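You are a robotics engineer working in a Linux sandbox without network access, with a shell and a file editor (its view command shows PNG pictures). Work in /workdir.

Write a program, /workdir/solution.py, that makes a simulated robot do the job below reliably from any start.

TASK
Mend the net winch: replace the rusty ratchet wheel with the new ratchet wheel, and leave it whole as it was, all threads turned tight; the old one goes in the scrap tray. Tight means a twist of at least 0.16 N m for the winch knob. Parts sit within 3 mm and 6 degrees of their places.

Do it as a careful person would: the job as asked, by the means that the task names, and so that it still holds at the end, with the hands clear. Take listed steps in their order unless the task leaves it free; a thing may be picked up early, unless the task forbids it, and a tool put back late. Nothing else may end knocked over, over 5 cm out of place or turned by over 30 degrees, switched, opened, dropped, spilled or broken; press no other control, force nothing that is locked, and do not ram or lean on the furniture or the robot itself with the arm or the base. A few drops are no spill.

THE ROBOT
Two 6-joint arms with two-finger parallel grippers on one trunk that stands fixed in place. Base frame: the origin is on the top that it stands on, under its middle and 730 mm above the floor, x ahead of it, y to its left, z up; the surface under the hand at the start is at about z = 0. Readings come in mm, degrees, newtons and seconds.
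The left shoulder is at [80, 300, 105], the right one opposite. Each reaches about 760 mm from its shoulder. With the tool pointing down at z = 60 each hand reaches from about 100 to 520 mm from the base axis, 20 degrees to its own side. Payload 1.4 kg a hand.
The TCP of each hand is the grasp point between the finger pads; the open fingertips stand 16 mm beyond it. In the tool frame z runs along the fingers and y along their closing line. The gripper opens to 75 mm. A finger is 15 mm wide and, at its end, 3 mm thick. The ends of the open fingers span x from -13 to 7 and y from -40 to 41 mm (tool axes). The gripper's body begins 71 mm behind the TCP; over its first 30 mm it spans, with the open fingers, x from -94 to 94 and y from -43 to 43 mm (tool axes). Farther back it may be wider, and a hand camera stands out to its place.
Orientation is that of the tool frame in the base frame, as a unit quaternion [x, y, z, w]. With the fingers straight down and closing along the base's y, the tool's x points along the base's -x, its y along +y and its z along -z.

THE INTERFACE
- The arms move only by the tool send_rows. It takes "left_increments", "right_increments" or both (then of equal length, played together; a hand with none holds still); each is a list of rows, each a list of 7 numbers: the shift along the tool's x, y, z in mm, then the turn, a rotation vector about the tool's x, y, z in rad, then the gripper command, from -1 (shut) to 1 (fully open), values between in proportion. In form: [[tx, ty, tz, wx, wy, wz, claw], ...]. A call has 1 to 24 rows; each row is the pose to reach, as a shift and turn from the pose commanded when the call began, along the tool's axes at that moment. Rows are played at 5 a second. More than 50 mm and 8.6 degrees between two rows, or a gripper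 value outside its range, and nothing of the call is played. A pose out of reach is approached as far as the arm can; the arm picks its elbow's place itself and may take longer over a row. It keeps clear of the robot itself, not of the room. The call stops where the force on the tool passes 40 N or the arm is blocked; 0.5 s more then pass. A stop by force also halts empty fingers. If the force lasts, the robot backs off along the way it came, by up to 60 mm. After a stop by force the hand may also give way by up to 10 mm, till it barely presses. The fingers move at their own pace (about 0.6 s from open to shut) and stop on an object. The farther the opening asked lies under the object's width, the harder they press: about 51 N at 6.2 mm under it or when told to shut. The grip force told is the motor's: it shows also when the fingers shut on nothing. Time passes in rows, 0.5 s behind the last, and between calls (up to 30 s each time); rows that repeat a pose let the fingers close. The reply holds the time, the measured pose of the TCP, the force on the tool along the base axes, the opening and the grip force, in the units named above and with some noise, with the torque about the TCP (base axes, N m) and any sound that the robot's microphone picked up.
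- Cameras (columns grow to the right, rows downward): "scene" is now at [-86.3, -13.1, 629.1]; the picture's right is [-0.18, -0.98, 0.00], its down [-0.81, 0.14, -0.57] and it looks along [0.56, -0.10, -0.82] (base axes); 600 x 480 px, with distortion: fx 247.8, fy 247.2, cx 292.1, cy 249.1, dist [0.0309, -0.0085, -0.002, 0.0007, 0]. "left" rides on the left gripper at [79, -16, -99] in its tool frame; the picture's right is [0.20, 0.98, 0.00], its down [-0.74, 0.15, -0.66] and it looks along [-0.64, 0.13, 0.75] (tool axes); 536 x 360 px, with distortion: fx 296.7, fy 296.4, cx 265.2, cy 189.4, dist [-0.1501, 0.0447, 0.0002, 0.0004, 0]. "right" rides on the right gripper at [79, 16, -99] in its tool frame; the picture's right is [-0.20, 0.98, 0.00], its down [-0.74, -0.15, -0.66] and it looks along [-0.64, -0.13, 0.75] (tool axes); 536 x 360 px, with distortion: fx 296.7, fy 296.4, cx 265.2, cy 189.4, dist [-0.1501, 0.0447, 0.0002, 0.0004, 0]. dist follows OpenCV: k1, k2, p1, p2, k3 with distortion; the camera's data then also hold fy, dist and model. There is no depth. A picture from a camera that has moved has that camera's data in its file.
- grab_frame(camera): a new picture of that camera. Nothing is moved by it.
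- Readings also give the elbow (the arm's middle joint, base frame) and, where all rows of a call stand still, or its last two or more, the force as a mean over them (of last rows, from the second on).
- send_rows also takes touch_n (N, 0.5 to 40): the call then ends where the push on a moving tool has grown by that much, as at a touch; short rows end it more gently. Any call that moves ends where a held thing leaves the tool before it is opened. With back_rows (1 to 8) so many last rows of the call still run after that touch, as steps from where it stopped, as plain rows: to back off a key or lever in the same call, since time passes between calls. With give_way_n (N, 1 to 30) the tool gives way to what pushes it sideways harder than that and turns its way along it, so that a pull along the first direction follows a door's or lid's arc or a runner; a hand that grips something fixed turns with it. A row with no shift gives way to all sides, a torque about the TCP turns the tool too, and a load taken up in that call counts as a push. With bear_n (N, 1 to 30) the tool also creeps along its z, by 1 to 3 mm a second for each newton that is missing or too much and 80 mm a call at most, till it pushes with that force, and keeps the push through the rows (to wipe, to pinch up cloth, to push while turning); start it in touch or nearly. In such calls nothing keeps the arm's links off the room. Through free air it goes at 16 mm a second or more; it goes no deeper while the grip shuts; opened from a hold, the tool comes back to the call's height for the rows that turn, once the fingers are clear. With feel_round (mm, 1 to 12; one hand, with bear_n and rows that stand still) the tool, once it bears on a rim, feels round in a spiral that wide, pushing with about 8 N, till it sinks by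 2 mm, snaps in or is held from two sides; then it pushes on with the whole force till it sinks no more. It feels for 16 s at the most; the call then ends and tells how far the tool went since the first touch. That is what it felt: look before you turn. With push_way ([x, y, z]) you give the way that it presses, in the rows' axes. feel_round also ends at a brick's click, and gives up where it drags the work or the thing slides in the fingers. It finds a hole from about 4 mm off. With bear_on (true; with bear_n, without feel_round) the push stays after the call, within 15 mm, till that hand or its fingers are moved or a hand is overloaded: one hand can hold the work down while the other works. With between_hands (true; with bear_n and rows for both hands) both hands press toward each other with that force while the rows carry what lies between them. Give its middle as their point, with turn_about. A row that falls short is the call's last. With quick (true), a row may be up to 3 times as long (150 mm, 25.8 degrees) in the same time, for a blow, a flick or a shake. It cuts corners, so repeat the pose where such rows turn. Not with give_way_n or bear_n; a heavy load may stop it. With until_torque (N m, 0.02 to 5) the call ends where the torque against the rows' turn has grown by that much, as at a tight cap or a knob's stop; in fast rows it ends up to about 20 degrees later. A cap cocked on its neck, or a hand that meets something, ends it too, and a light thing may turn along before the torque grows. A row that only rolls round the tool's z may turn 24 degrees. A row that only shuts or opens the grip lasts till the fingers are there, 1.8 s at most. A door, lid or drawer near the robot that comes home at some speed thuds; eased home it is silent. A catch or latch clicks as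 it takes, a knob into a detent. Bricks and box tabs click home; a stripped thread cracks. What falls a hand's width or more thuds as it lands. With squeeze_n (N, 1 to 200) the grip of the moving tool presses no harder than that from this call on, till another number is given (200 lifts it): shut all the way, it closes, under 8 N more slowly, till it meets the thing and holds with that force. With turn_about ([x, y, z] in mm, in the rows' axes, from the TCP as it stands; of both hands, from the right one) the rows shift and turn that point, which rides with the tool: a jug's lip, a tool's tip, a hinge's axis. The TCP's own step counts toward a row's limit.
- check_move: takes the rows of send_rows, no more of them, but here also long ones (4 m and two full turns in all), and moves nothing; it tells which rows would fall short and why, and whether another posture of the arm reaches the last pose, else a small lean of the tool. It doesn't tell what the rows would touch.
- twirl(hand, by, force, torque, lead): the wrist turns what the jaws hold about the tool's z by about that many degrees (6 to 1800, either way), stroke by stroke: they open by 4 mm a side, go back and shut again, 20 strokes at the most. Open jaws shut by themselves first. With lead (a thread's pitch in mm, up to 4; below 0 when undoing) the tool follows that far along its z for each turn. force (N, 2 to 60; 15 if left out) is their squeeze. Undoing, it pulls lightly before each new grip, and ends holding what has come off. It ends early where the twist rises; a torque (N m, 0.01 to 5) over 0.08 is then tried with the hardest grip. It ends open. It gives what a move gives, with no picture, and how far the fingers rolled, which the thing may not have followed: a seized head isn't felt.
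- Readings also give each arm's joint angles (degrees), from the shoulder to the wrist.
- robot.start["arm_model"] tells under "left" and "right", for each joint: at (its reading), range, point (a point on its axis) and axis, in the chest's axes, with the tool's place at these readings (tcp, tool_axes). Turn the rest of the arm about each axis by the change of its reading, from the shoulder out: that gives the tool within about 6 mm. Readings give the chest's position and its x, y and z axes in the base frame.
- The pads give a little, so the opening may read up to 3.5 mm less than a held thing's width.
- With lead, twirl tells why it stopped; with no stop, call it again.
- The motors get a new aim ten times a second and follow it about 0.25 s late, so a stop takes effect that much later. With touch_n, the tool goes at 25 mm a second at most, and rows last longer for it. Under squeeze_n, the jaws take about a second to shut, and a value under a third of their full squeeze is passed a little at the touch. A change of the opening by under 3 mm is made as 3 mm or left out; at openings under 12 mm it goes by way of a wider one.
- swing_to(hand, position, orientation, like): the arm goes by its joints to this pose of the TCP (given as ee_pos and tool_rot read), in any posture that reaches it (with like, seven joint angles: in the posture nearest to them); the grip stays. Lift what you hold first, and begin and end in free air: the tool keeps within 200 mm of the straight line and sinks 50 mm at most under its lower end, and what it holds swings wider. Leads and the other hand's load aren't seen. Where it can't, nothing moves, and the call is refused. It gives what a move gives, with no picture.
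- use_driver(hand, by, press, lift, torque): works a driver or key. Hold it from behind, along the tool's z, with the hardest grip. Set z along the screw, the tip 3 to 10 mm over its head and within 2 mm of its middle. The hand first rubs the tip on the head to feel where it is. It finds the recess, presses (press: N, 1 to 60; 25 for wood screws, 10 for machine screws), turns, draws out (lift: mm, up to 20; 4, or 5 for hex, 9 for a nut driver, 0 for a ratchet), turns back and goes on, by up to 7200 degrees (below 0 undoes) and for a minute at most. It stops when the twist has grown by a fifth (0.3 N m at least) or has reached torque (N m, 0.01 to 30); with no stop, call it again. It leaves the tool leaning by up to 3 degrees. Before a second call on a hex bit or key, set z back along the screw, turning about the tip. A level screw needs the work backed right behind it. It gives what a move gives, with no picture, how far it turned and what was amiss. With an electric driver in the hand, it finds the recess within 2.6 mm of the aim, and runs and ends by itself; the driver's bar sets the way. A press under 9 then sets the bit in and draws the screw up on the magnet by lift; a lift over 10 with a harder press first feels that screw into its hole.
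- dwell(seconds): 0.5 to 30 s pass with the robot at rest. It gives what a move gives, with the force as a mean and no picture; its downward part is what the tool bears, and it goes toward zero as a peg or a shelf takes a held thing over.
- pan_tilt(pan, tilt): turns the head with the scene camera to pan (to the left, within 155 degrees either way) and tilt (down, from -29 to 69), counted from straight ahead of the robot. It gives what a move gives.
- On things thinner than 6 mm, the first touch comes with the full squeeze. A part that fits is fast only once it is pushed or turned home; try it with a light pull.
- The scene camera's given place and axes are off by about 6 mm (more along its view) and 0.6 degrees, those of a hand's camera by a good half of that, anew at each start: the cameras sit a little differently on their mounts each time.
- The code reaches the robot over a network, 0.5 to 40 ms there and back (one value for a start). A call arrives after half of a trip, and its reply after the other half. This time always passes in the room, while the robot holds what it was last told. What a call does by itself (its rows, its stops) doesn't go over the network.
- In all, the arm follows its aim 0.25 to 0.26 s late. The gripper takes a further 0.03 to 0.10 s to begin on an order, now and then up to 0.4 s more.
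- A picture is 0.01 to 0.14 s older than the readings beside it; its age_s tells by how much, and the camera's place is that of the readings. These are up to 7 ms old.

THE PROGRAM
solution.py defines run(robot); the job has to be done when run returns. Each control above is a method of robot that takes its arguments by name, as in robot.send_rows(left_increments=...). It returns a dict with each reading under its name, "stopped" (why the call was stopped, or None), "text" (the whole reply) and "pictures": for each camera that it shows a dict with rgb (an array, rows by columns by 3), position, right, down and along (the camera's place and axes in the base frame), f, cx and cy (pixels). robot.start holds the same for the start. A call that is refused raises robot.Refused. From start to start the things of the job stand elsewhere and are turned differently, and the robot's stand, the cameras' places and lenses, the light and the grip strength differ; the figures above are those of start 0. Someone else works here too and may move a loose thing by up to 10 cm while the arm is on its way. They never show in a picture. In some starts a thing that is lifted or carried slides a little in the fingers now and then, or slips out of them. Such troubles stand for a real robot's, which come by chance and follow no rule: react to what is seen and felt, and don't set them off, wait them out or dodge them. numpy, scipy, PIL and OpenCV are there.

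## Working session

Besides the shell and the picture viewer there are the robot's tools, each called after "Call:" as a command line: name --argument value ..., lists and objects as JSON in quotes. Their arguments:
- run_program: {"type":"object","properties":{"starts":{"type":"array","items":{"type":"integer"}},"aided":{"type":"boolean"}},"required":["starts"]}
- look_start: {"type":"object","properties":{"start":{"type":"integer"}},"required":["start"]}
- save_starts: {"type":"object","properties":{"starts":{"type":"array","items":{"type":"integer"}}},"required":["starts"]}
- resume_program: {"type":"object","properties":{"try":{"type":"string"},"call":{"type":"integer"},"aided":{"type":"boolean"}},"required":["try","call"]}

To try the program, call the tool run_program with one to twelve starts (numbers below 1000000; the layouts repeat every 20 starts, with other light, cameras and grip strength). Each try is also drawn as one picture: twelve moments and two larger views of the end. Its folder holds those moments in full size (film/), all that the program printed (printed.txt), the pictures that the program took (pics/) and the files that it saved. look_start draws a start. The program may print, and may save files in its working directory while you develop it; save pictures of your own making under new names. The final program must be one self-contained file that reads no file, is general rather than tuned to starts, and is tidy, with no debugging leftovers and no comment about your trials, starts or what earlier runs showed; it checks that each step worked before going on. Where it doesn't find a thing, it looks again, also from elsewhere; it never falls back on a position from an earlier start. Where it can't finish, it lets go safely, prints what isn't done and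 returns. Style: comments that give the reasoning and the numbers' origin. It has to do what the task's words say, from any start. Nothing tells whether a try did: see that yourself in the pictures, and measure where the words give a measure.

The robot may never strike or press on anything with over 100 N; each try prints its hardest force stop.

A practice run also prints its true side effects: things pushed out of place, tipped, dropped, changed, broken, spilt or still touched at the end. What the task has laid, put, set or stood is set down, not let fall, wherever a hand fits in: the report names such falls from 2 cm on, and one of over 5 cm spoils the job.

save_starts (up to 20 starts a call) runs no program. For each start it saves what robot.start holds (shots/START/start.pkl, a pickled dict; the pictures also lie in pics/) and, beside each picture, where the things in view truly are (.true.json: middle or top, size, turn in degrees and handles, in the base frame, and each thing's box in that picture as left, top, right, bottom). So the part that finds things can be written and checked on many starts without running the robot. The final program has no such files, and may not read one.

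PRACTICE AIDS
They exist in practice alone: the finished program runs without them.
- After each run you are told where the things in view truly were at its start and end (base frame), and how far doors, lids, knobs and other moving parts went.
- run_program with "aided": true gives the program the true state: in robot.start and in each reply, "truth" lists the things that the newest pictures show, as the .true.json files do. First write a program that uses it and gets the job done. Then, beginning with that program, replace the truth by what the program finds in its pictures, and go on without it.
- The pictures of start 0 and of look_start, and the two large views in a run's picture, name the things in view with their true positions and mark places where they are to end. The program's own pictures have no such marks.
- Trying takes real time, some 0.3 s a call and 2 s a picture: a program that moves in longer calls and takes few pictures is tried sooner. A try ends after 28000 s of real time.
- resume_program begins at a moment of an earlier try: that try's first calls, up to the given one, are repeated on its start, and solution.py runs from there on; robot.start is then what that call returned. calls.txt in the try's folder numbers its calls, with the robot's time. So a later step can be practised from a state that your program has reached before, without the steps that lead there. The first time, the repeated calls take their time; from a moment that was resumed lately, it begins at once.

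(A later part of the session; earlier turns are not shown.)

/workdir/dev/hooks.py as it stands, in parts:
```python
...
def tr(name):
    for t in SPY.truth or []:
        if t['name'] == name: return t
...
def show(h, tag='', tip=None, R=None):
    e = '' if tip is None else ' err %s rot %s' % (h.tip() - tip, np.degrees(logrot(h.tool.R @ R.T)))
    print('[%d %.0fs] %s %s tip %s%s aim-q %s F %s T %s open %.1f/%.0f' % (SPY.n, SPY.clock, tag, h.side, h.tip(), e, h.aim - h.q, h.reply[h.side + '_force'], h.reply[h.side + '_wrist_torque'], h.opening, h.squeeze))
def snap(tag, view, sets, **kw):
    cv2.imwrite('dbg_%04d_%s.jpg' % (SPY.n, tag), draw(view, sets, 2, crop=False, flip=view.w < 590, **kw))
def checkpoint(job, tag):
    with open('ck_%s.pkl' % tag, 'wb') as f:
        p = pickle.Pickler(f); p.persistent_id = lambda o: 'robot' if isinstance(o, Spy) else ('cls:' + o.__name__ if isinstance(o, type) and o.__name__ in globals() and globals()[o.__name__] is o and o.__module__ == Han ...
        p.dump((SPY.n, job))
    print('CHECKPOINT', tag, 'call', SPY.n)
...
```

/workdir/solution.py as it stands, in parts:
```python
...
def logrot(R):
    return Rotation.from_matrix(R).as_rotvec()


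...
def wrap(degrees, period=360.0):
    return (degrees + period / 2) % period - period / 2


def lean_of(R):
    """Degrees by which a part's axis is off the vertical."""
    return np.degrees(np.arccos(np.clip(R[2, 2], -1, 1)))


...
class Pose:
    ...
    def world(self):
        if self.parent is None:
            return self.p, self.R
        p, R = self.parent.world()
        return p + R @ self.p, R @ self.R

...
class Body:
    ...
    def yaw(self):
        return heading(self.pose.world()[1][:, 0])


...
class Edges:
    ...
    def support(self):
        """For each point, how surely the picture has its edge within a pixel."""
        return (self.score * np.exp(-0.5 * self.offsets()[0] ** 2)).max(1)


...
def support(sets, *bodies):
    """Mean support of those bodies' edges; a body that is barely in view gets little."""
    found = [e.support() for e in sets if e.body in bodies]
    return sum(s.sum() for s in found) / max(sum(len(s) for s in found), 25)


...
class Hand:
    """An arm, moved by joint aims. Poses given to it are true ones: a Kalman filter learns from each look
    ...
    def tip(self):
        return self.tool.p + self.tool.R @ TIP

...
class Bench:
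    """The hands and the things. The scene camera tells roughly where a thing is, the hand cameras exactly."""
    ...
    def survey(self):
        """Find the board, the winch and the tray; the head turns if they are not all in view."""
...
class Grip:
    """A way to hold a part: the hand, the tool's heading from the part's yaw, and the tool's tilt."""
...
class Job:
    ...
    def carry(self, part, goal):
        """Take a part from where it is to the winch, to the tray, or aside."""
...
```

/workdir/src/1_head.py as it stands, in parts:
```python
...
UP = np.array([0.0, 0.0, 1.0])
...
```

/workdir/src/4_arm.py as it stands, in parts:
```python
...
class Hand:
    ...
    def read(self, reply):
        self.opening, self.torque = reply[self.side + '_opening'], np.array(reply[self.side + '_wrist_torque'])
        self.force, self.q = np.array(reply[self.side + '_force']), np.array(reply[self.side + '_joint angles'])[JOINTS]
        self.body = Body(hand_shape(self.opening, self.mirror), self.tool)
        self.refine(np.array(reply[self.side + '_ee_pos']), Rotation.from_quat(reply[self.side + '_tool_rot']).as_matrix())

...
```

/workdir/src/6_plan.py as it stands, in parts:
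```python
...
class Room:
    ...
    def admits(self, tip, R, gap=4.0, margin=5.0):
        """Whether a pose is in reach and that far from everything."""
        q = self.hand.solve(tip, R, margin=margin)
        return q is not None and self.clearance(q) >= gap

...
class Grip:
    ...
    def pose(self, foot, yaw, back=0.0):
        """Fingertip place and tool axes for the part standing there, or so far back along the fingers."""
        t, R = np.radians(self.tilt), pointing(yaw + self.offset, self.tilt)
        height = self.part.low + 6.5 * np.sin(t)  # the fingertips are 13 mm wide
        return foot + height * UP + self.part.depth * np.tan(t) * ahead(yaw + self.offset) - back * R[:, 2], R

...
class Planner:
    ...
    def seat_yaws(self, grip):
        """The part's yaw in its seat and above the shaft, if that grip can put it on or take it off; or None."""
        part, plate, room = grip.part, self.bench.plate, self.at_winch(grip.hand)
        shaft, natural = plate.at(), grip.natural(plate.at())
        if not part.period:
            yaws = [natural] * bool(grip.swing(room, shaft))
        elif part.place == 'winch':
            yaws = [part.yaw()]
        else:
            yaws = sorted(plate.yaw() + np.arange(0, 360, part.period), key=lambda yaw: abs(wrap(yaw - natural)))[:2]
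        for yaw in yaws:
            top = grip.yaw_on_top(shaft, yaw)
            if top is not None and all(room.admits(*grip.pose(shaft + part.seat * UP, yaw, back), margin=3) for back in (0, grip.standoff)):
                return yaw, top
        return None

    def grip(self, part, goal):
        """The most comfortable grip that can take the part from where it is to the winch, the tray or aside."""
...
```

```bash
cd /workdir; cat dev/hooks.py dev/build.sh dev/drawing.py dev/m.py dev/mock.py dev/lib.py; ls dev runs
```

```text
# ---------------- development hooks ----------------
import pickle, time, os, sys, traceback, copy
np.set_printoptions(suppress=True, linewidth=220, precision=2)
exec(open('/workdir/dev/drawing.py').read())
class Spy:
    def __init__(s, robot):
        s._r, s.start, s.Refused, s.log, s.n, s.truth = robot, robot.start, robot.Refused, [], 0, robot.start.get('truth')
        s.clock=0
    def __getattr__(s, name):
        if name.startswith('__'): raise AttributeError(name)
        def call(**kw):
            r = getattr(s._r, name)(**kw); s.n += 1
            s.clock=r.get('clock',s.clock)
            if r.get('truth'): s.truth = r['truth']
            s.log.append((s.n, name, kw, {k: v for k, v in r.items() if k not in ('text', 'pictures')}))
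            if r.get('stopped'): print('   [%d] STOP' % s.n, r['stopped'])
            for k, v in r.items():
                if name != 'check_move' and k not in BASEKEYS and 'mean force' not in k and 'allow a turn' not in k: print('   [%d] NOTE' % s.n, k, ':', v)
            return r
        return call
BASEKEYS = set('stopped text taken truth pictures clock'.split()) | {s + k for s in ('left_', 'right_') for k in ('ee_pos', 'tool_rot', 'force', 'wrist_torque', 'opening', 'grip_force', 'joint angles', 'elbow')} | {'chest position', 'chest axes', 'head pan, tilt'}
def tr(name):
    for t in SPY.truth or []:
        if t['name'] == name: return t
def trs(*names):
    return ' '.join('%s:%s/%s/%s' % (n.split()[-1 if n[0] in 'ws' else 0], t['centre'], t['yaw'], t['tilt']) for n in names for t in [tr(n)] if t)
def show(h, tag='', tip=None, R=None):
    e = '' if tip is None else ' err %s rot %s' % (h.tip() - tip, np.degrees(logrot(h.tool.R @ R.T)))
    print('[%d %.0fs] %s %s tip %s%s aim-q %s F %s T %s open %.1f/%.0f' % (SPY.n, SPY.clock, tag, h.side, h.tip(), e, h.aim - h.q, h.reply[h.side + '_force'], h.reply[h.side + '_wrist_torque'], h.opening, h.squeeze))
def snap(tag, view, sets, **kw):
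    cv2.imwrite('dbg_%04d_%s.jpg' % (SPY.n, tag), draw(view, sets, 2, crop=False, flip=view.w < 590, **kw))
def checkpoint(job, tag):
    with open('ck_%s.pkl' % tag, 'wb') as f:
        p = pickle.Pickler(f); p.persistent_id = lambda o: 'robot' if isinstance(o, Spy) else ('cls:' + o.__name__ if isinstance(o, type) and o.__name__ in globals() and globals()[o.__name__] is o and o.__module__ == Hand.__module__ else None)
        p.dump((SPY.n, job))
    print('CHECKPOINT', tag, 'call', SPY.n)
def restore(path):
    with open(path, 'rb') as f:
        u = pickle.Unpickler(f); u.persistent_load = lambda i: SPY if i == 'robot' else globals()[i[4:]]
        SPY.n, job = u.load()
    return job
def run(robot):
    global SPY
    SPY = Spy(robot); t0 = time.time()
    try:
        main(SPY)
    except Exception:
        traceback.print_exc(file=sys.stdout)
    finally:
        pickle.dump(SPY.log, open('log.pkl', 'wb')); print('real time %.0f s, cpu %.0f s, calls %d' % (time.time() - t0, time.process_time(), SPY.n))
#!/bin/bash
cd /workdir; cat src/[1-9]_*.py dev/hooks.py "$@" > solution.py; python3 -m py_compile solution.py
def draw(view, sets, scale=3, crop=True, flip=True):
    im = cv2.resize((255*(view.pic['rgb'][..., ::-1]/255.)**0.75).astype(np.uint8), None, fx=scale, fy=scale, interpolation=cv2.INTER_CUBIC)
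    allp=[]
    for e in sets:
        if e.view is not view: continue
        uv = view.project(e.placed()[0]); sup = e.support() if hasattr(e,'score') else np.ones(len(uv)); allp.append(uv)
        for (u, v), s in zip(uv, sup):
            cv2.circle(im, (int(((u + .5) * scale - .5)*16), int(((v + .5) * scale - .5)*16)), 18, (0, 255, 0) if s > 0.25 else (255, 0, 255), -1, cv2.LINE_AA, 4)
    if crop and allp:
        uv=np.vstack(allp); c=(uv.min(0)+uv.max(0))/2; n=crop if crop>1 else 260
        x0=int(np.clip(c[0]-n/2,0,view.w-n)); y0=int(np.clip(c[1]-n/2,0,view.h-n))
        im=im[y0*scale:(y0+n)*scale,x0*scale:(x0+n)*scale]
    return np.ascontiguousarray(im[::-1, ::-1]) if flip else im
def tile(ims,cols,out):
    ims=list(ims)
    while len(ims)%cols: ims.append(np.zeros_like(ims[0]))
    cv2.imwrite(out,np.vstack([np.hstack(ims[i:i+cols]) for i in range(0,len(ims),cols)]))
import sys,cv2,numpy as np
# m.py cols scale files...
cols,scale=int(sys.argv[1]),float(sys.argv[2]); ims=[]
for f in sys.argv[3:]:
    im=cv2.imread(f)
    if f.endswith(('left.png','right.png')): im=im[::-1,::-1].copy()
    im=cv2.resize(im,(int(536*scale),int(360*scale)),interpolation=cv2.INTER_AREA if im.shape[1]>536*scale else cv2.INTER_CUBIC)
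    cv2.putText(im,f.split('/')[-1],(5,15),cv2.FONT_HERSHEY_SIMPLEX,0.5,(0,255,255),1); ims.append(im)
while len(ims)%cols: ims.append(np.zeros_like(ims[0]))
cv2.imwrite('/workdir/pics/m.png',np.vstack([np.hstack(ims[i:i+cols]) for i in range(0,len(ims),cols)]))
# kinematic dry run: ideal arms with joint friction, no pictures
exec(open('/workdir/dev/lib.py').read())
import traceback
class Mock:
    class Refused(Exception): pass
    def __init__(s,st):
        s.start=st; s.kin={k:Kinematics(st,k) for k in ('left','right')}; s.t=0; s.n=0; s.pics=0
        s.q={k:np.array(st[k+'_joint angles'])[JOINTS] for k in s.kin}; s.aim=None; s.open={k:75. for k in s.kin}; s.worst=(99,)
    def send_rows(s,quick=False,**kw):
        s.n+=1; s.t+=0.5
        for k in s.kin:
            rows=kw.get(k+'_increments')
            if rows is None: continue
            h=s.job.bench.hands[k=='right']; kin=s.kin[k]; p0,R0,_=kin.forward(h.aim); aim=h.aim; lp,lR=p0,R0
            assert 1<=len(rows)<=24
            room=Room(s.job.bench,h,[p for p in (s.job.bench.known()) if p in s.ignore()])
            for r in rows:
                p,R=p0+R0@r[:3],R0@rotvec(r[3:6]); m=3 if quick else 1
                assert np.linalg.norm(p-lp)<=50*m and np.degrees(np.linalg.norm(logrot(lR.T@R)))<=8.6*m,'row too long'
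                lp,lR=p,R; aim=kin.inverse(p,R,aim)[0]; a=aim-h.strain(s.q[k],0*UP)+h.sag
                s.q[k]=np.clip(s.q[k],a-FRICTION,a+FRICTION); s.t+=0.2
                o=37.5*(r[6]+1); s.open[k]=max(o,s.part.width)
                c=room.clearance(s.q[k]); s.worst=min(s.worst,(round(float(c),1),s.n,k,s.part.name,''.join(f.name[:6]+'>' for f in traceback.extract_stack()[-7:-2])))
        out={'stopped':None}
        for k,kin in s.kin.items():
            p,R,_=kin.forward(s.q[k]); q=np.zeros(7); q[JOINTS]=s.q[k]
            out.update({k+'_ee_pos':p,k+'_tool_rot':Rotation.from_matrix(R).as_quat(),k+'_joint angles':q,k+'_opening':s.open[k],k+'_force':[0,0,0],k+'_wrist_torque':[0,0,0]})
        return out
    def ignore(s):
        names={f.name for f in traceback.extract_stack()}; B=s.job.bench
        if 'travel' in names: return []
        return B.riding(s.part.pose)+(B.riding(B.plate.pose) if names&{'take_off','put_on'} or s.part.place=='winch' else [])
    def check_move(s,**kw):
        (k,rows),=kw.items(); h=s.job.bench.hands[k[0]=='r']; p0,R0,_=h.kin.forward(h.aim)
        for r in rows:
            c=p0+R0@r[:3]+R0@rotvec(r[3:6])@[86,16*h.mirror,-104]
            if h.distance(c)<85 and c[2]<160: return {'text':'short'}
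        return {'text':'every row is in reach'}
def layout(s):
    T={}
    for c in ('left','right','scene'): T.update({t['name']:t for t in json.load(open(f'/workdir/shots/{s}/pics/000_{c}.true.json'))['things']})
    if 'scrap tray' not in T: T['scrap tray']=dict(centre=T['winch scrap']['top'],yaw=T['winch scrap']['yaw'])
    return {k:(np.array(T[n]['centre'],float),T[m]['yaw']) for k,n,m in (('plate','winch knob','winch plate'),('tray','scrap tray','scrap tray'),('new','new ratchet wheel','new ratchet wheel'),('board','winch repair board','winch repair board'))}
def dry(s,L,verbose=False):
    st=pickle.load(open(f'/workdir/shots/{s}/start.pkl','rb')); rb=Mock(st); job=rb.job=Job(rb); B=job.bench; notes=[]
    def survey():
        B.board.pose.p,B.board.pose.R=L['board'][0]*[1,1,0],rz(L['board'][1]+90)
        for p in (B.old,B.drum,B.crank,B.knob): B.seat(p)
        for k in ('plate','tray','new'): B.stand(getattr(B,k),*L[k])
    def look(*hands,seek=None):
        for h in hands: h.looks+=1; rb.pics+=1
        if len(hands)==2: notes.append('eyes%.0f'%abs(wrap(heading(hands[0].tool.R[:,1])-heading(hands[1].tool.R[:,1]))))
        return set(B.known())
    B.survey,B.look=survey,look
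    lower=job.lower
    def low(hand,p,yaw): hand.move(hand.carrying_to(p,yaw),pace=7,free=False); return p[2]
    job.lower=low; job.tighten=lambda g,h: True
    carry=job.carry
    def c(part,goal):
        rb.part=part; t=rb.t; carry(part,goal); g=job.grip
        notes.append('| %s>%s %s t%d %s %.0fs'%(part.name[:4],goal[0],g.hand.side[0].upper(),g.tilt,part.at()[:2].round().astype(int) if goal=='aside' else '',rb.t-t))
    job.achieve=c; t0=time.time(); rb.part=B.knob
    try: job.work(list(range(6))); [job.retire(h) for h in B.hands]; res='ok'
    except Trouble as e:
        res='FAIL '+str(e)
        if verbose: traceback.print_exc()
    last=None; out=[]
    for n in notes:
        if n!=last: out.append(n)
        last=n
    print(s,res,'%.0fs %d calls %d pics cpu %.0f'%(rb.t,rb.n,rb.pics,time.time()-t0),rb.worst,'\n    ',' '.join(out),flush=True)
    return res=='ok'
if __name__=='__main__':
    for s in map(int,sys.argv[1:] or range(20)): dry(s,layout(s),len(sys.argv)>1)
import glob,pickle,sys,time,os,json
for f in sorted(glob.glob('/workdir/src/[1-9]_*.py')): exec(compile(open(f).read(),f,'exec'))
exec(open('/workdir/dev/drawing.py').read())
np.set_printoptions(suppress=True,linewidth=220,precision=2)
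dev:
Df.pkl
Df2.pkl
Dw.pkl
__pycache__
base.py
build.sh
common.py
drawing.py
e1.py
e2.py
e3.py
hooks.py
kin.py
lib.py
looks0.pkl
m.py
mock.py
models.py
mont.py
s1.py
s2.py
s3.py
s4.py
s5.py
shapefit.py
t1.py
t2.py
t3.py
t4.py
t5.py
t6.py
t7.py
t8.py
t9.py
views4.pkl
vis.py
x1.py
x2.py
x3.py
y1.py

runs:
002_start1
003_start0
004_start0
005_start0
006_start0
007_start0
008_start0
009_start0
010_start9
```

```bash
cd /workdir; python3 - <<'E'
import re
s=open('src/6_plan.py').read()
s=s.replace("""            if top is not None and all(room.admits(*grip.pose(shaft + part.seat * UP, yaw, back), margin=3) for back in (0, grip.standoff)):
""","""            backs = 0, grip.standoff if part.place == 'winch' else 40
            if top is not None and all(room.admits(*grip.pose(shaft + part.seat * UP, yaw, back), margin=3)
                                       for back in backs):
""")
open('src/6_plan.py','w').write(s)
E
timeout 300 python3 dev/mock.py 18 0; cat runs/009_start0/printed.txt | tail -40; ls runs/009_start0; python3 -c "
import json;print(json.dumps(json.load(open('shots/0/pics/000_scene.true.json')))[:2500])"
```

```text
18 ok 278s 113 calls 49 pics cpu 3 (8.8, 38, 'left', 'drum', 'carry>set_do>low>move>follow>') 
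     | knob>a L t18 [210  28] 98s | drum>a L t36 [441 193] 16s | rust>t L t27  15s eyes75 | new >w R t27  26s eyes118 | drum>w L t30  26s eyes85 | knob>w L t18  94s
0 ok 291s 127 calls 46 pics cpu 3 (8.9, 46, 'left', 'drum', 'carry>set_do>low>move>follow>') 
     | knob>a R t12 [ 399 -219] 99s | drum>a L t36 [432 162] 18s | rust>t L t27  17s eyes136 | new >w R t27  25s eyes124 | drum>w L t36  27s eyes104 | knob>w R t12  98s
drum:[433.0, 18.0, 155.0]/-87.0/24 crank:[450.0, -23.0, 183.0]/-85.0/24
[156 262s] down left tip [458.67   0.82 122.08] aim-q [-0.89  5.07  4.68 14.74  5.48 -3.34] F [-0.6, -2.6, 15.4] T [-0.03, 0.47, 0.06] open 53.8/48
drum:[454.0, 8.0, 150.0]/-90.0/38 crank:[475.0, -37.0, 167.0]/-88.0/38
   [157] STOP stopped in row 1 (left hand): the force on the tool passed its limit at 99 N (the readings are from after the stop); the commanded pose is now the measured one
   [157] NOTE stops so far : 1, the hardest at 99 N
   [157] NOTE stopped in row 1 (left hand) : the force on the tool passed its limit at 99 N (the readings are from after the stop); the commanded pose is now the measured one
drum:[417.0, 27.0, 102.0]/23.0/87 crank:[452.0, 6.0, 69.0]/62.0/91
   [158] NOTE stops so far : 1, the hardest at 99 N
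[159] look left dp [-0.07  2.44 -0.05] dR [ 0.56 -1.19 -0.81] support {'plate': np.float64(0.03), 'rusty': np.float64(0.07), 'drum': np.float64(0.09), 'crank': np.float64(0.13)}
     drum [414.15  37.52  10.99]/-76.8/0.0 crank [413.99  37.27  65.85]/-77.7/0.0
     knob:[405.0, -185.0, 18.0]/174.0/0 crank:[414.0, 36.0, 70.0]/-32.0/52 drum:[378.0, 76.0, 73.0]/-31.0/55 rusty:[368.0, 36.0, 46.0]/-97.0/4
   [160] NOTE stops so far : 1, the hardest at 99 N
[162] look left dp [-0.44 -1.2   0.75] dR [-0.02 -0.41 -0.18] support {'plate': np.float64(0.03), 'rusty': np.float64(0.01)}
[162] look right dp [ 0.02 -0.15  1.12] dR [-0.05  0.04 -0.02] support {'plate': np.float64(0.1), 'rusty': np.float64(0.01)}
     rusty [289.75 -45.44  35.04]/-97.7/0.1
     knob:[405.0, -185.0, 18.0]/174.0/0 crank:[506.0, 109.0, 24.0]/-93.0/85 drum:[550.0, 144.0, 28.0]/-89.0/90 rusty:[368.0, 35.0, 45.0]/-97.0/0
CHECKPOINT parked call 162
   [163] NOTE stops so far : 1, the hardest at 99 N
[164] look left dp [-0.14  1.21 -2.53] dR [ 0.18 -0.42 -0.04] support {'plate': np.float64(0.04), 'rusty': np.float64(0.01)}
     rusty [289.77 -45.43  35.05]/-97.3/0.1
     knob:[405.0, -185.0, 18.0]/174.0/0 crank:[506.0, 109.0, 24.0]/-93.0/85 drum:[550.0, 144.0, 28.0]/-89.0/90 rusty:[368.0, 35.0, 45.0]/-97.0/0
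   [165] NOTE stops so far : 1, the hardest at 99 N
[166] look left dp [ 0.59  0.88 -2.02] dR [ 0.42 -0.22 -0.02] support {'plate': np.float64(0.04), 'rusty': np.float64(0.01)}
     rusty [289.75 -45.44  35.05]/-96.3/0.1
     knob:[405.0, -185.0, 18.0]/174.0/0 crank:[506.0, 109.0, 24.0]/-93.0/85 drum:[550.0, 144.0, 28.0]/-89.0/90 rusty:[368.0, 35.0, 45.0]/-97.0/0
   [167] NOTE stops so far : 1, the hardest at 99 N
   [168] NOTE stops so far : 1, the hardest at 99 N
[169] look right dp [-0.23  1.26 -0.01] dR [0.31 0.55 0.05] support {'plate': np.float64(0.08), 'rusty': np.float64(0.01)}
     rusty [289.7  -45.45  35.04]/-94.9/0.1
     knob:[405.0, -185.0, 18.0]/174.0/0 crank:[506.0, 109.0, 24.0]/-93.0/85 drum:[550.0, 144.0, 28.0]/-89.0/90 rusty:[368.0, 35.0, 45.0]/-97.0/0
   [170] NOTE stops so far : 1, the hardest at 99 N
[171] look right dp [ 0.65  0.38 -1.17] dR [-0.79 -0.37 -0.05] support {'plate': np.float64(0.08), 'rusty': np.float64(0.03)}
     rusty [289.7  -45.44  35.04]/-91.5/0.1
     knob:[405.0, -185.0, 18.0]/174.0/0 crank:[506.0, 109.0, 24.0]/-93.0/85 drum:[550.0, 144.0, 28.0]/-89.0/90 rusty:[368.0, 35.0, 45.0]/-97.0/0
   [172] NOTE stops so far : 1, the hardest at 99 N
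[173] look right dp [ 0.26  0.41 -0.05] dR [ 0.26 -0.15  0.07] support {'plate': np.float64(0.07), 'rusty': np.float64(0.01)}
     rusty [289.7  -45.45  35.04]/-91.6/0.1
     knob:[405.0, -185.0, 18.0]/174.0/0 crank:[506.0, 109.0, 24.0]/-93.0/85 drum:[550.0, 144.0, 28.0]/-89.0/90 rusty:[368.0, 35.0, 45.0]/-97.0/0
CHECKPOINT wheel call 173
real time 163 s, cpu 3 s, calls 173
calls.txt
ck_drum.pkl
ck_lifted.pkl
ck_parked.pkl
ck_wheel.pkl
dbg_0123_look_right.jpg
dbg_0129_look_right.jpg
dbg_0131_look_right.jpg
dbg_0133_look_left.jpg
dbg_0135_look_left.jpg
dbg_0138_look_left.jpg
dbg_0138_look_right.jpg
dbg_0145_look_left.jpg
dbg_0145_look_right.jpg
dbg_0148_look_left.jpg
dbg_0148_look_right.jpg
dbg_0151_look_left.jpg
dbg_0151_look_right.jpg
dbg_0153_low_right.jpg
dbg_0159_look_left.jpg
dbg_0162_look_left.jpg
dbg_0162_look_right.jpg
dbg_0164_look_left.jpg
dbg_0166_look_left.jpg
dbg_0169_look_right.jpg
dbg_0171_look_right.jpg
dbg_0173_look_right.jpg
film
film.png
log.pkl
pics
printed.txt
solution.py
{"time_s": 0.0, "things": [{"name": "winch plate", "centre": [287.0, -66.0, 71.0], "size": [160.0, 100.0, 120.0], "yaw": -100.0, "tilt": 0, "foot_top_z": [11.0, 131.0], "box": [255, 237, 312, 277]}, {"name": "new ratchet wheel", "centre": [230.0, -341.0, 21.0], "size": [78.0, 78.0, 21.0], "yaw": -134.0, "tilt": 0, "foot_top_z": [11.0, 32.0], "box": [367, 251, 395, 275]}, {"name": "strap drum", "centre": [290.0, -46.0, 77.0], "size": [56.0, 56.0, 74.0], "yaw": -100.0, "tilt": 0, "foot_top_z": [41.0, 114.0], "box": [264, 243, 286, 265]}, {"name": "winch crank", "centre": [284.0, -81.0, 117.0], "size": [116.0, 46.0, 44.0], "yaw": -100.0, "tilt": 0, "foot_top_z": [94.0, 139.0], "box": [266, 233, 312, 253]}, {"name": "winch knob", "centre": [290.0, -46.0, 122.0], "size": [36.0, 36.0, 14.0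], "yaw": -100.0, "tilt": 0, "foot_top_z": [115.0, 129.0], "box": [268, 233, 282, 247]}, {"name": "rusty ratchet wheel", "centre": [290.0, -46.0, 45.0], "size": [78.0, 78.0, 21.0], "yaw": -100.0, "tilt": 0, "foot_top_z": [35.0, 56.0], "box": [262, 248, 290, 270]}, {"name": "winch scrap", "top": [283.0, 124.0, 15.0], "size": [119.0, 119.0], "yaw": -89.0}, {"name": "blue lead", "centre": [383.0, 370.0, 3.0], "corners": [[246.0, 386.0, 7.0], [246.0, 354.0, 7.0], [508.0, 358.0, 2.0], [508.0, 382.0, 2.0]], "top_z": 7.0, "box": [116, 227, 145, 303]}, {"name": "yellow lead", "centre": [383.0, 430.0, 3.0], "corners": [[246.0, 446.0, 7.0], [246.0, 414.0, 7.0], [508.0, 418.0, 2.0], [508.0, 442.0, 2.0]], "top_z": 7.0, "box": [96, 231, 125, 304]}, {"name": "blue plug", "centre": [213.0, 354.0, 7.0], "size": [14.0, 14.0, 70.0], "yaw": 90.0, "tilt": 90, "foot_top_z": [0.0, 14.0], "box": [122, 301, 132, 325]}, {"name": "winch repair board", "centre": [337.0, -120.0, 5.0], "size": [660.0, 300.0, 10.0], "yaw": -89.0, "tilt": 0, "foot_top_z": [0.0, 11.0], "box": [185, 197, 401, 316]}, {"name": "blue plug", "centre": [213.0, 386.0, 7.0], "size": [14.0, 14.0, 70.0], "yaw": 90.0, "tilt": 90, "foot_top_z": [0.0, 14.0], "box": [110, 303, 119, 318]}, {"name": "red lead", "centre": [383.0, 490.0, 3.0], "corners": [[246.0, 506.0, 7.0], [246.0, 474.0, 7.0], [508.0, 478.0, 2.0], [508.0, 502.0, 2.0]], "top_z": 7.0, "box": [83, 232, 105, 281]}, {"name": "scrap tray", "centre": [283.0, 124.0, 25.0], "size": [125.0, 125.0, 28.0], "yaw": -89.0, "tilt": 0, "foot_top_z": [11.0, 39.0], "box": [191, 248, 242, 298]}, {"name": "winch leaflet", "centre": [623.0, -134.0, 133.0], "size": [420.0, 193.0, 265.0], "yaw": -
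```

```bash
cd /workdir; python3 - <<'E'
s=open('dev/hooks.py').read()
a=s.index("def show("); b=s.index("def snap(")
s=s[:a]+s[b:]
open('dev/hooks.py','w').write(s)
E
cat > dev/full.py <<'E'

# ---------------- logging wrappers ----------------
TRUE = {'winch': 'winch plate', 'scrap tray': 'scrap tray', 'rusty wheel': 'rusty ratchet wheel', 'new wheel': 'new ratchet wheel',
        'drum': 'strap drum', 'crank': 'winch crank', 'knob': 'winch knob'}
MID = {'winch': (20, 0, 71), 'scrap tray': (0, 0, 14), 'rusty wheel': (0, 0, 10.4), 'new wheel': (0, 0, 10.4), 'drum': (0, 0, 36.6),
       'crank': (35, 0, 21.2), 'knob': (0, 0, 7)}
DEPTH = [0]
def say(*a): print('[%3d %3.0fs]' % (SPY.n, SPY.clock), ' ' * DEPTH[0], *a, flush=True)
def v(x, n=1): return '(' + ' '.join('%.*f' % (n, k) for k in np.ravel(x)) + ')'
def state(part):
    p, R = part.pose.world(); t = tr(TRUE[part.name])
    s = '%s %s/%.1f/%.1f' % (part.name[:5], v(p), part.yaw(), lean_of(R))
    if t: s += ' T-est %s/%.0f/%s' % (v(np.array(t['centre']) - p - R @ MID[part.name]), wrap(t['yaw'] - part.yaw(), part.period or 360), t['tilt'])
    return s
def nice(a):
    if isinstance(a, Part): return a.name
    if isinstance(a, Hand): return a.side
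    if isinstance(a, Grip): return 'Grip(%s %s off %.0f tilt %.0f)' % (a.hand.side, a.part.name, a.offset, a.tilt)
    if isinstance(a, np.ndarray): return v(a) if a.size < 4 else '.'
    if isinstance(a, float): return '%.1f' % a
    if isinstance(a, (tuple, list)): return '[%s]' % ','.join(map(nice, a[:3]))
    return str(a)
def traced(cls, name, ck=False):
    inner = getattr(cls, name)
    def outer(self, *a, **k):
        if ck:
            SPY.args = a; checkpoint((self, a), '%03d_%s' % (SPY.n, name))
        say(name, *map(nice, a), *['%s=%s' % (x, nice(y)) for x, y in k.items()])
        DEPTH[0] += 1
        try: return inner(self, *a, **k)
        except Trouble as e:
            say('!!', name, type(e).__name__, e); raise
        finally: DEPTH[0] -= 1
    setattr(cls, name, outer)
for name in dir(Job):
    if not name.startswith('_') and callable(getattr(Job, name)) and name not in ('off_centre', 'turning', 'fingers_yaw', 'regrip', 'twist', 'work', 'knob_height', 'hold'):
        traced(Job, name, ck=name in ('achieve', 'put_on', 'take_off', 'set_down', 'slide_home', 'screw_on', 'tighten', 'inspect'))
_fit = fit
def fit(*a, **k):
    global LAST
    out = _fit(*a, **k); LAST = out[0]
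    return out
_look = Bench.look
def look(self, *hands, **k):
    before = [(h.tip(), h.tool.R) for h in hands]; t0 = time.process_time()
    seen = _look(self, *hands, **k)
    bodies = list(dict.fromkeys(e.body for e in LAST))
    say('LOOK', *['%s d%s r%s' % (h.side[0], v(h.tip() - p), v(np.degrees(logrot(h.tool.R @ R.T)))) for h, (p, R) in zip(hands, before)],
        ' '.join('%s%s:%.2f' % ('' if b in seen else '~', b.name[:5], support(LAST, b)) for b in bodies), 'cpu %.1f' % (time.process_time() - t0))
    for b in bodies:
        if b in (self.plate, k.get('seek')) or b.place == 'hand' and b is not self.crank or b is self.knob: say('       ', state(b))
    for i, view in enumerate(dict.fromkeys(e.view for e in LAST)): snap('look%d' % i, view, LAST)
    return seen
Bench.look = look
_spot = Bench.spot
def spot(self, view, part, *a, **k):
    ok = _spot(self, view, part, *a, **k); say('SPOT', ok, state(part))
    return ok
Bench.spot = spot
_send = Hand.send
def send(self, aims, *a, **k):
    ok = _send(self, aims, *a, **k)
    who = [f.name for f in traceback.extract_stack()[-4:-1] if f.name not in ('follow', 'outer')][-1]
    say('.', who, self.side[0], 'tip', v(self.tip()), 'aim-q', v(self.aim - self.q), 'F', v(self.force, 0), 'T', v(self.torque, 2), 'o %.1f' % self.opening,
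        state(self.load) if self.load else '')
    return ok
Hand.send = send
STEPS = lambda b: [(b.knob, 'aside'), (b.drum, 'aside'), (b.old, 'tray'), (b.new, 'winch'), (b.drum, 'winch'), (b.knob, 'winch')]
E
cat > dev/go.py <<'E'
def main(robot):
    run_job(robot)
E
cat > dev/build.sh <<'E'
#!/bin/bash
cd /workdir; (cat src/[1-9]_*.py; echo; echo "run_job = run"; cat dev/hooks.py dev/full.py "$@") > solution.py; python3 -m py_compile solution.py
E
cat > dev/first.py <<'E'
def main(robot):
    job = Job(robot); b = job.bench
    b.survey()
    for part, goal in STEPS(b)[:3]:
        checkpoint((job, (part, goal)), '%03d_step' % SPY.n)
        job.carry(part, goal)
    checkpoint((job, ()), '%03d_end' % SPY.n)
E
dev/build.sh dev/first.py
```

```text
(no output)
```

Call:
run_program --starts '[0]' --aided true

```text
start 0: the program ran to its end; ended at 165 s after 95 calls; force stops 0; side effects: none; picture: runs/011_start0/film.png
truly, at the start (base frame, mm): winch plate middle [287.0, -66.0, 71.0], turned -100.0 degrees; new ratchet wheel middle [230.0, -341.0, 21.0], turned -134.0 degrees; strap drum middle [290.0, -46.0, 77.0], turned -100.0 degrees; winch crank middle [284.0, -81.0, 117.0], turned -100.0 degrees; winch knob middle [290.0, -46.0, 122.0], turned -100.0 degrees; rusty ratchet wheel middle [290.0, -46.0, 45.0], turned -100.0 degrees; winch scrap top [283.0, 124.0, 15.0], turned -89.0 degrees; blue lead middle [383.0, 370.0, 3.0]; yellow lead middle [383.0, 430.0, 3.0]; blue plug middle [213.0, 354.0, 7.0], turned 90.0 degrees; winch repair board middle [337.0, -120.0, 5.0], turned -89.0 degrees; blue plug middle [213.0, 386.0, 7.0], turned 90.0 degrees; red lead middle [383.0, 490.0, 3.0]; scrap tray middle [283.0, 124.0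, 25.0], turned -89.0 degrees; winch leaflet middle [623.0, -134.0, 133.0], turned -89.0 degrees; red plug middle [213.0, 506.0, 7.0], turned 90.0 degrees
truly, at the end (base frame, mm): winch plate middle [287.0, -66.0, 71.0], turned -100.0 degrees; new ratchet wheel middle [230.0, -341.0, 21.0], turned -134.0 degrees; strap drum middle [437.0, 161.0, 47.0], turned -44.0 degrees; winch crank middle [463.0, 136.0, 87.0], turned -44.0 degrees; winch knob middle [397.0, -221.0, 18.0], turned -68.0 degrees; rusty ratchet wheel middle [285.0, 123.0, 25.0], turned -38.0 degrees; winch scrap top [283.0, 124.0, 15.0], turned -89.0 degrees; scrap tray middle [283.0, 124.0, 25.0], turned -89.0 degrees; blue plug middle [213.0, 354.0, 7.0], turned 90.0 degrees; blue plug middle [213.0, 386.0, 7.0], turned 90.0 degrees; blue lead middle [383.0, 370.0, 3.0]; winch repair board middle [337.0, -120.0, 5.0], turned -89.0 degrees; yellow plug middle [213.0, 414.0, 7.0], turned 90.0 degrees; yellow plug middle [213.0, 446.0, 7.0], turned 90.0 degrees; yellow lead middle [383.0, 430.0, 3.0]; red plug middle [213.0, 474.0, 7.0], turned 90.0 degrees
5.5 132.7 72.7) .
[ 89 159s]     . travel l tip (282.4 132.6 71.5) aim-q (-0.3 -1.4 0.2 -2.1 0.9 1.1) F (3 -3 -0) T (0.08 0.05 -0.08) o 21.8 rusty (278.9 135.3 58.9)/-37.7/0.8 T-est (-1.0 -12.2 -1.3)/-2/1
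[ 90 159s]    LOOK l d(-2.8 -1.3 -0.0) r(-0.2 0.2 -0.4) winch:0.54 rusty:0.44 scrap:0.66 cpu 0.2
[ 90 159s]            winch (292.3 -35.6 -0.0)/-99.1/0.0 T-est (-2.1 -10.7 0.0)/-1/0
[ 90 159s]            rusty (275.7 134.1 59.0)/-38.1/1.2 T-est (2.1 -11.1 -1.4)/-2/1
[ 90 159s]            scrap (279.8 135.1 11.0)/2.2/0.0 T-est (3.2 -11.1 0.0)/-1/0
[ 91 160s]    . move l tip (282.1 132.9 56.3) aim-q (-0.1 0.3 -0.1 -1.6 0.8 0.6) F (0 -0 -0) T (0.00 0.07 -0.07) o 21.8 rusty (278.3 135.7 43.8)/-36.5/0.6 T-est (2.6 -10.7 -0.2)/-1/0
[ 91 160s]    lower left (279.8 135.1 15.0) -36.6
[ 92 162s]     . move l tip (286.0 130.6 27.0) aim-q (-0.1 1.1 1.1 -2.8 0.7 0.3) F (-2 1 8) T (0.18 0.25 -0.03) o 21.8 rusty (282.4 133.2 14.4)/-36.3/0.7 T-est (2.7 -10.3 0.2)/-2/0
[ 92 162s]    let_go left
[ 93 164s]     . relax l tip (285.6 130.1 27.4) aim-q (-0.2 -0.1 -0.3 -0.2 0.0 0.0) F (0 1 -1) T (-0.01 0.00 -0.04) o 75.0 
[ 94 165s]     . move l tip (264.4 147.4 83.2) aim-q (0.1 -0.8 -0.8 0.8 0.3 0.1) F (-0 0 -4) T (-0.05 -0.05 0.03) o 75.0 
[ 95 165s]    LOOK l d(0.5 0.2 0.8) r(-0.1 -0.3 0.0) winch:0.56 ~rusty:0.00 cpu 0.3
[ 95 165s]            winch (292.2 -35.7 -0.0)/-99.1/0.0 T-est (-2.1 -10.6 0.0)/-1/0
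[ 95 165s]            rusty (282.4 133.2 15.0)/-36.6/0.0 T-est (2.6 -10.2 -0.4)/-1/0
[ 95 165s]    !! set_down Slipped the rusty wheel does not stand where it was put
[ 95 165s]   !! carry Slipped the rusty wheel does not stand where it was put
Traceback (most recent call last):
  File "solution.py", line 1821, in run
    main(SPY)
    ~~~~^^^^^
  File "solution.py", line 1899, in main
    job.carry(part, goal)
    ~~~~~~~~~^^^^^^^^^^^^
  File "solution.py", line 1855, in outer
    try: return inner(self, *a, **k)
                ~~~~~^^^^^^^^^^^^^^^
  File "solution.py", line 1702, in carry
    return self.put_on(grip) if goal == 'winch' else self.set_down(grip, goal)
                                                     ~~~~~~~~~~~~~^^^^^^^^^^^^
  File "solution.py", line 1855, in outer
    try: return inner(self, *a, **k)
                ~~~~~^^^^^^^^^^^^^^^
  File "solution.py", line 1471, in set_down
    raise Slipped(f'the {part.name} does not stand where it was put')
<run_path>.Slipped: the rusty wheel does not stand where it was put
real time 438 s, cpu 9 s, calls 95
```

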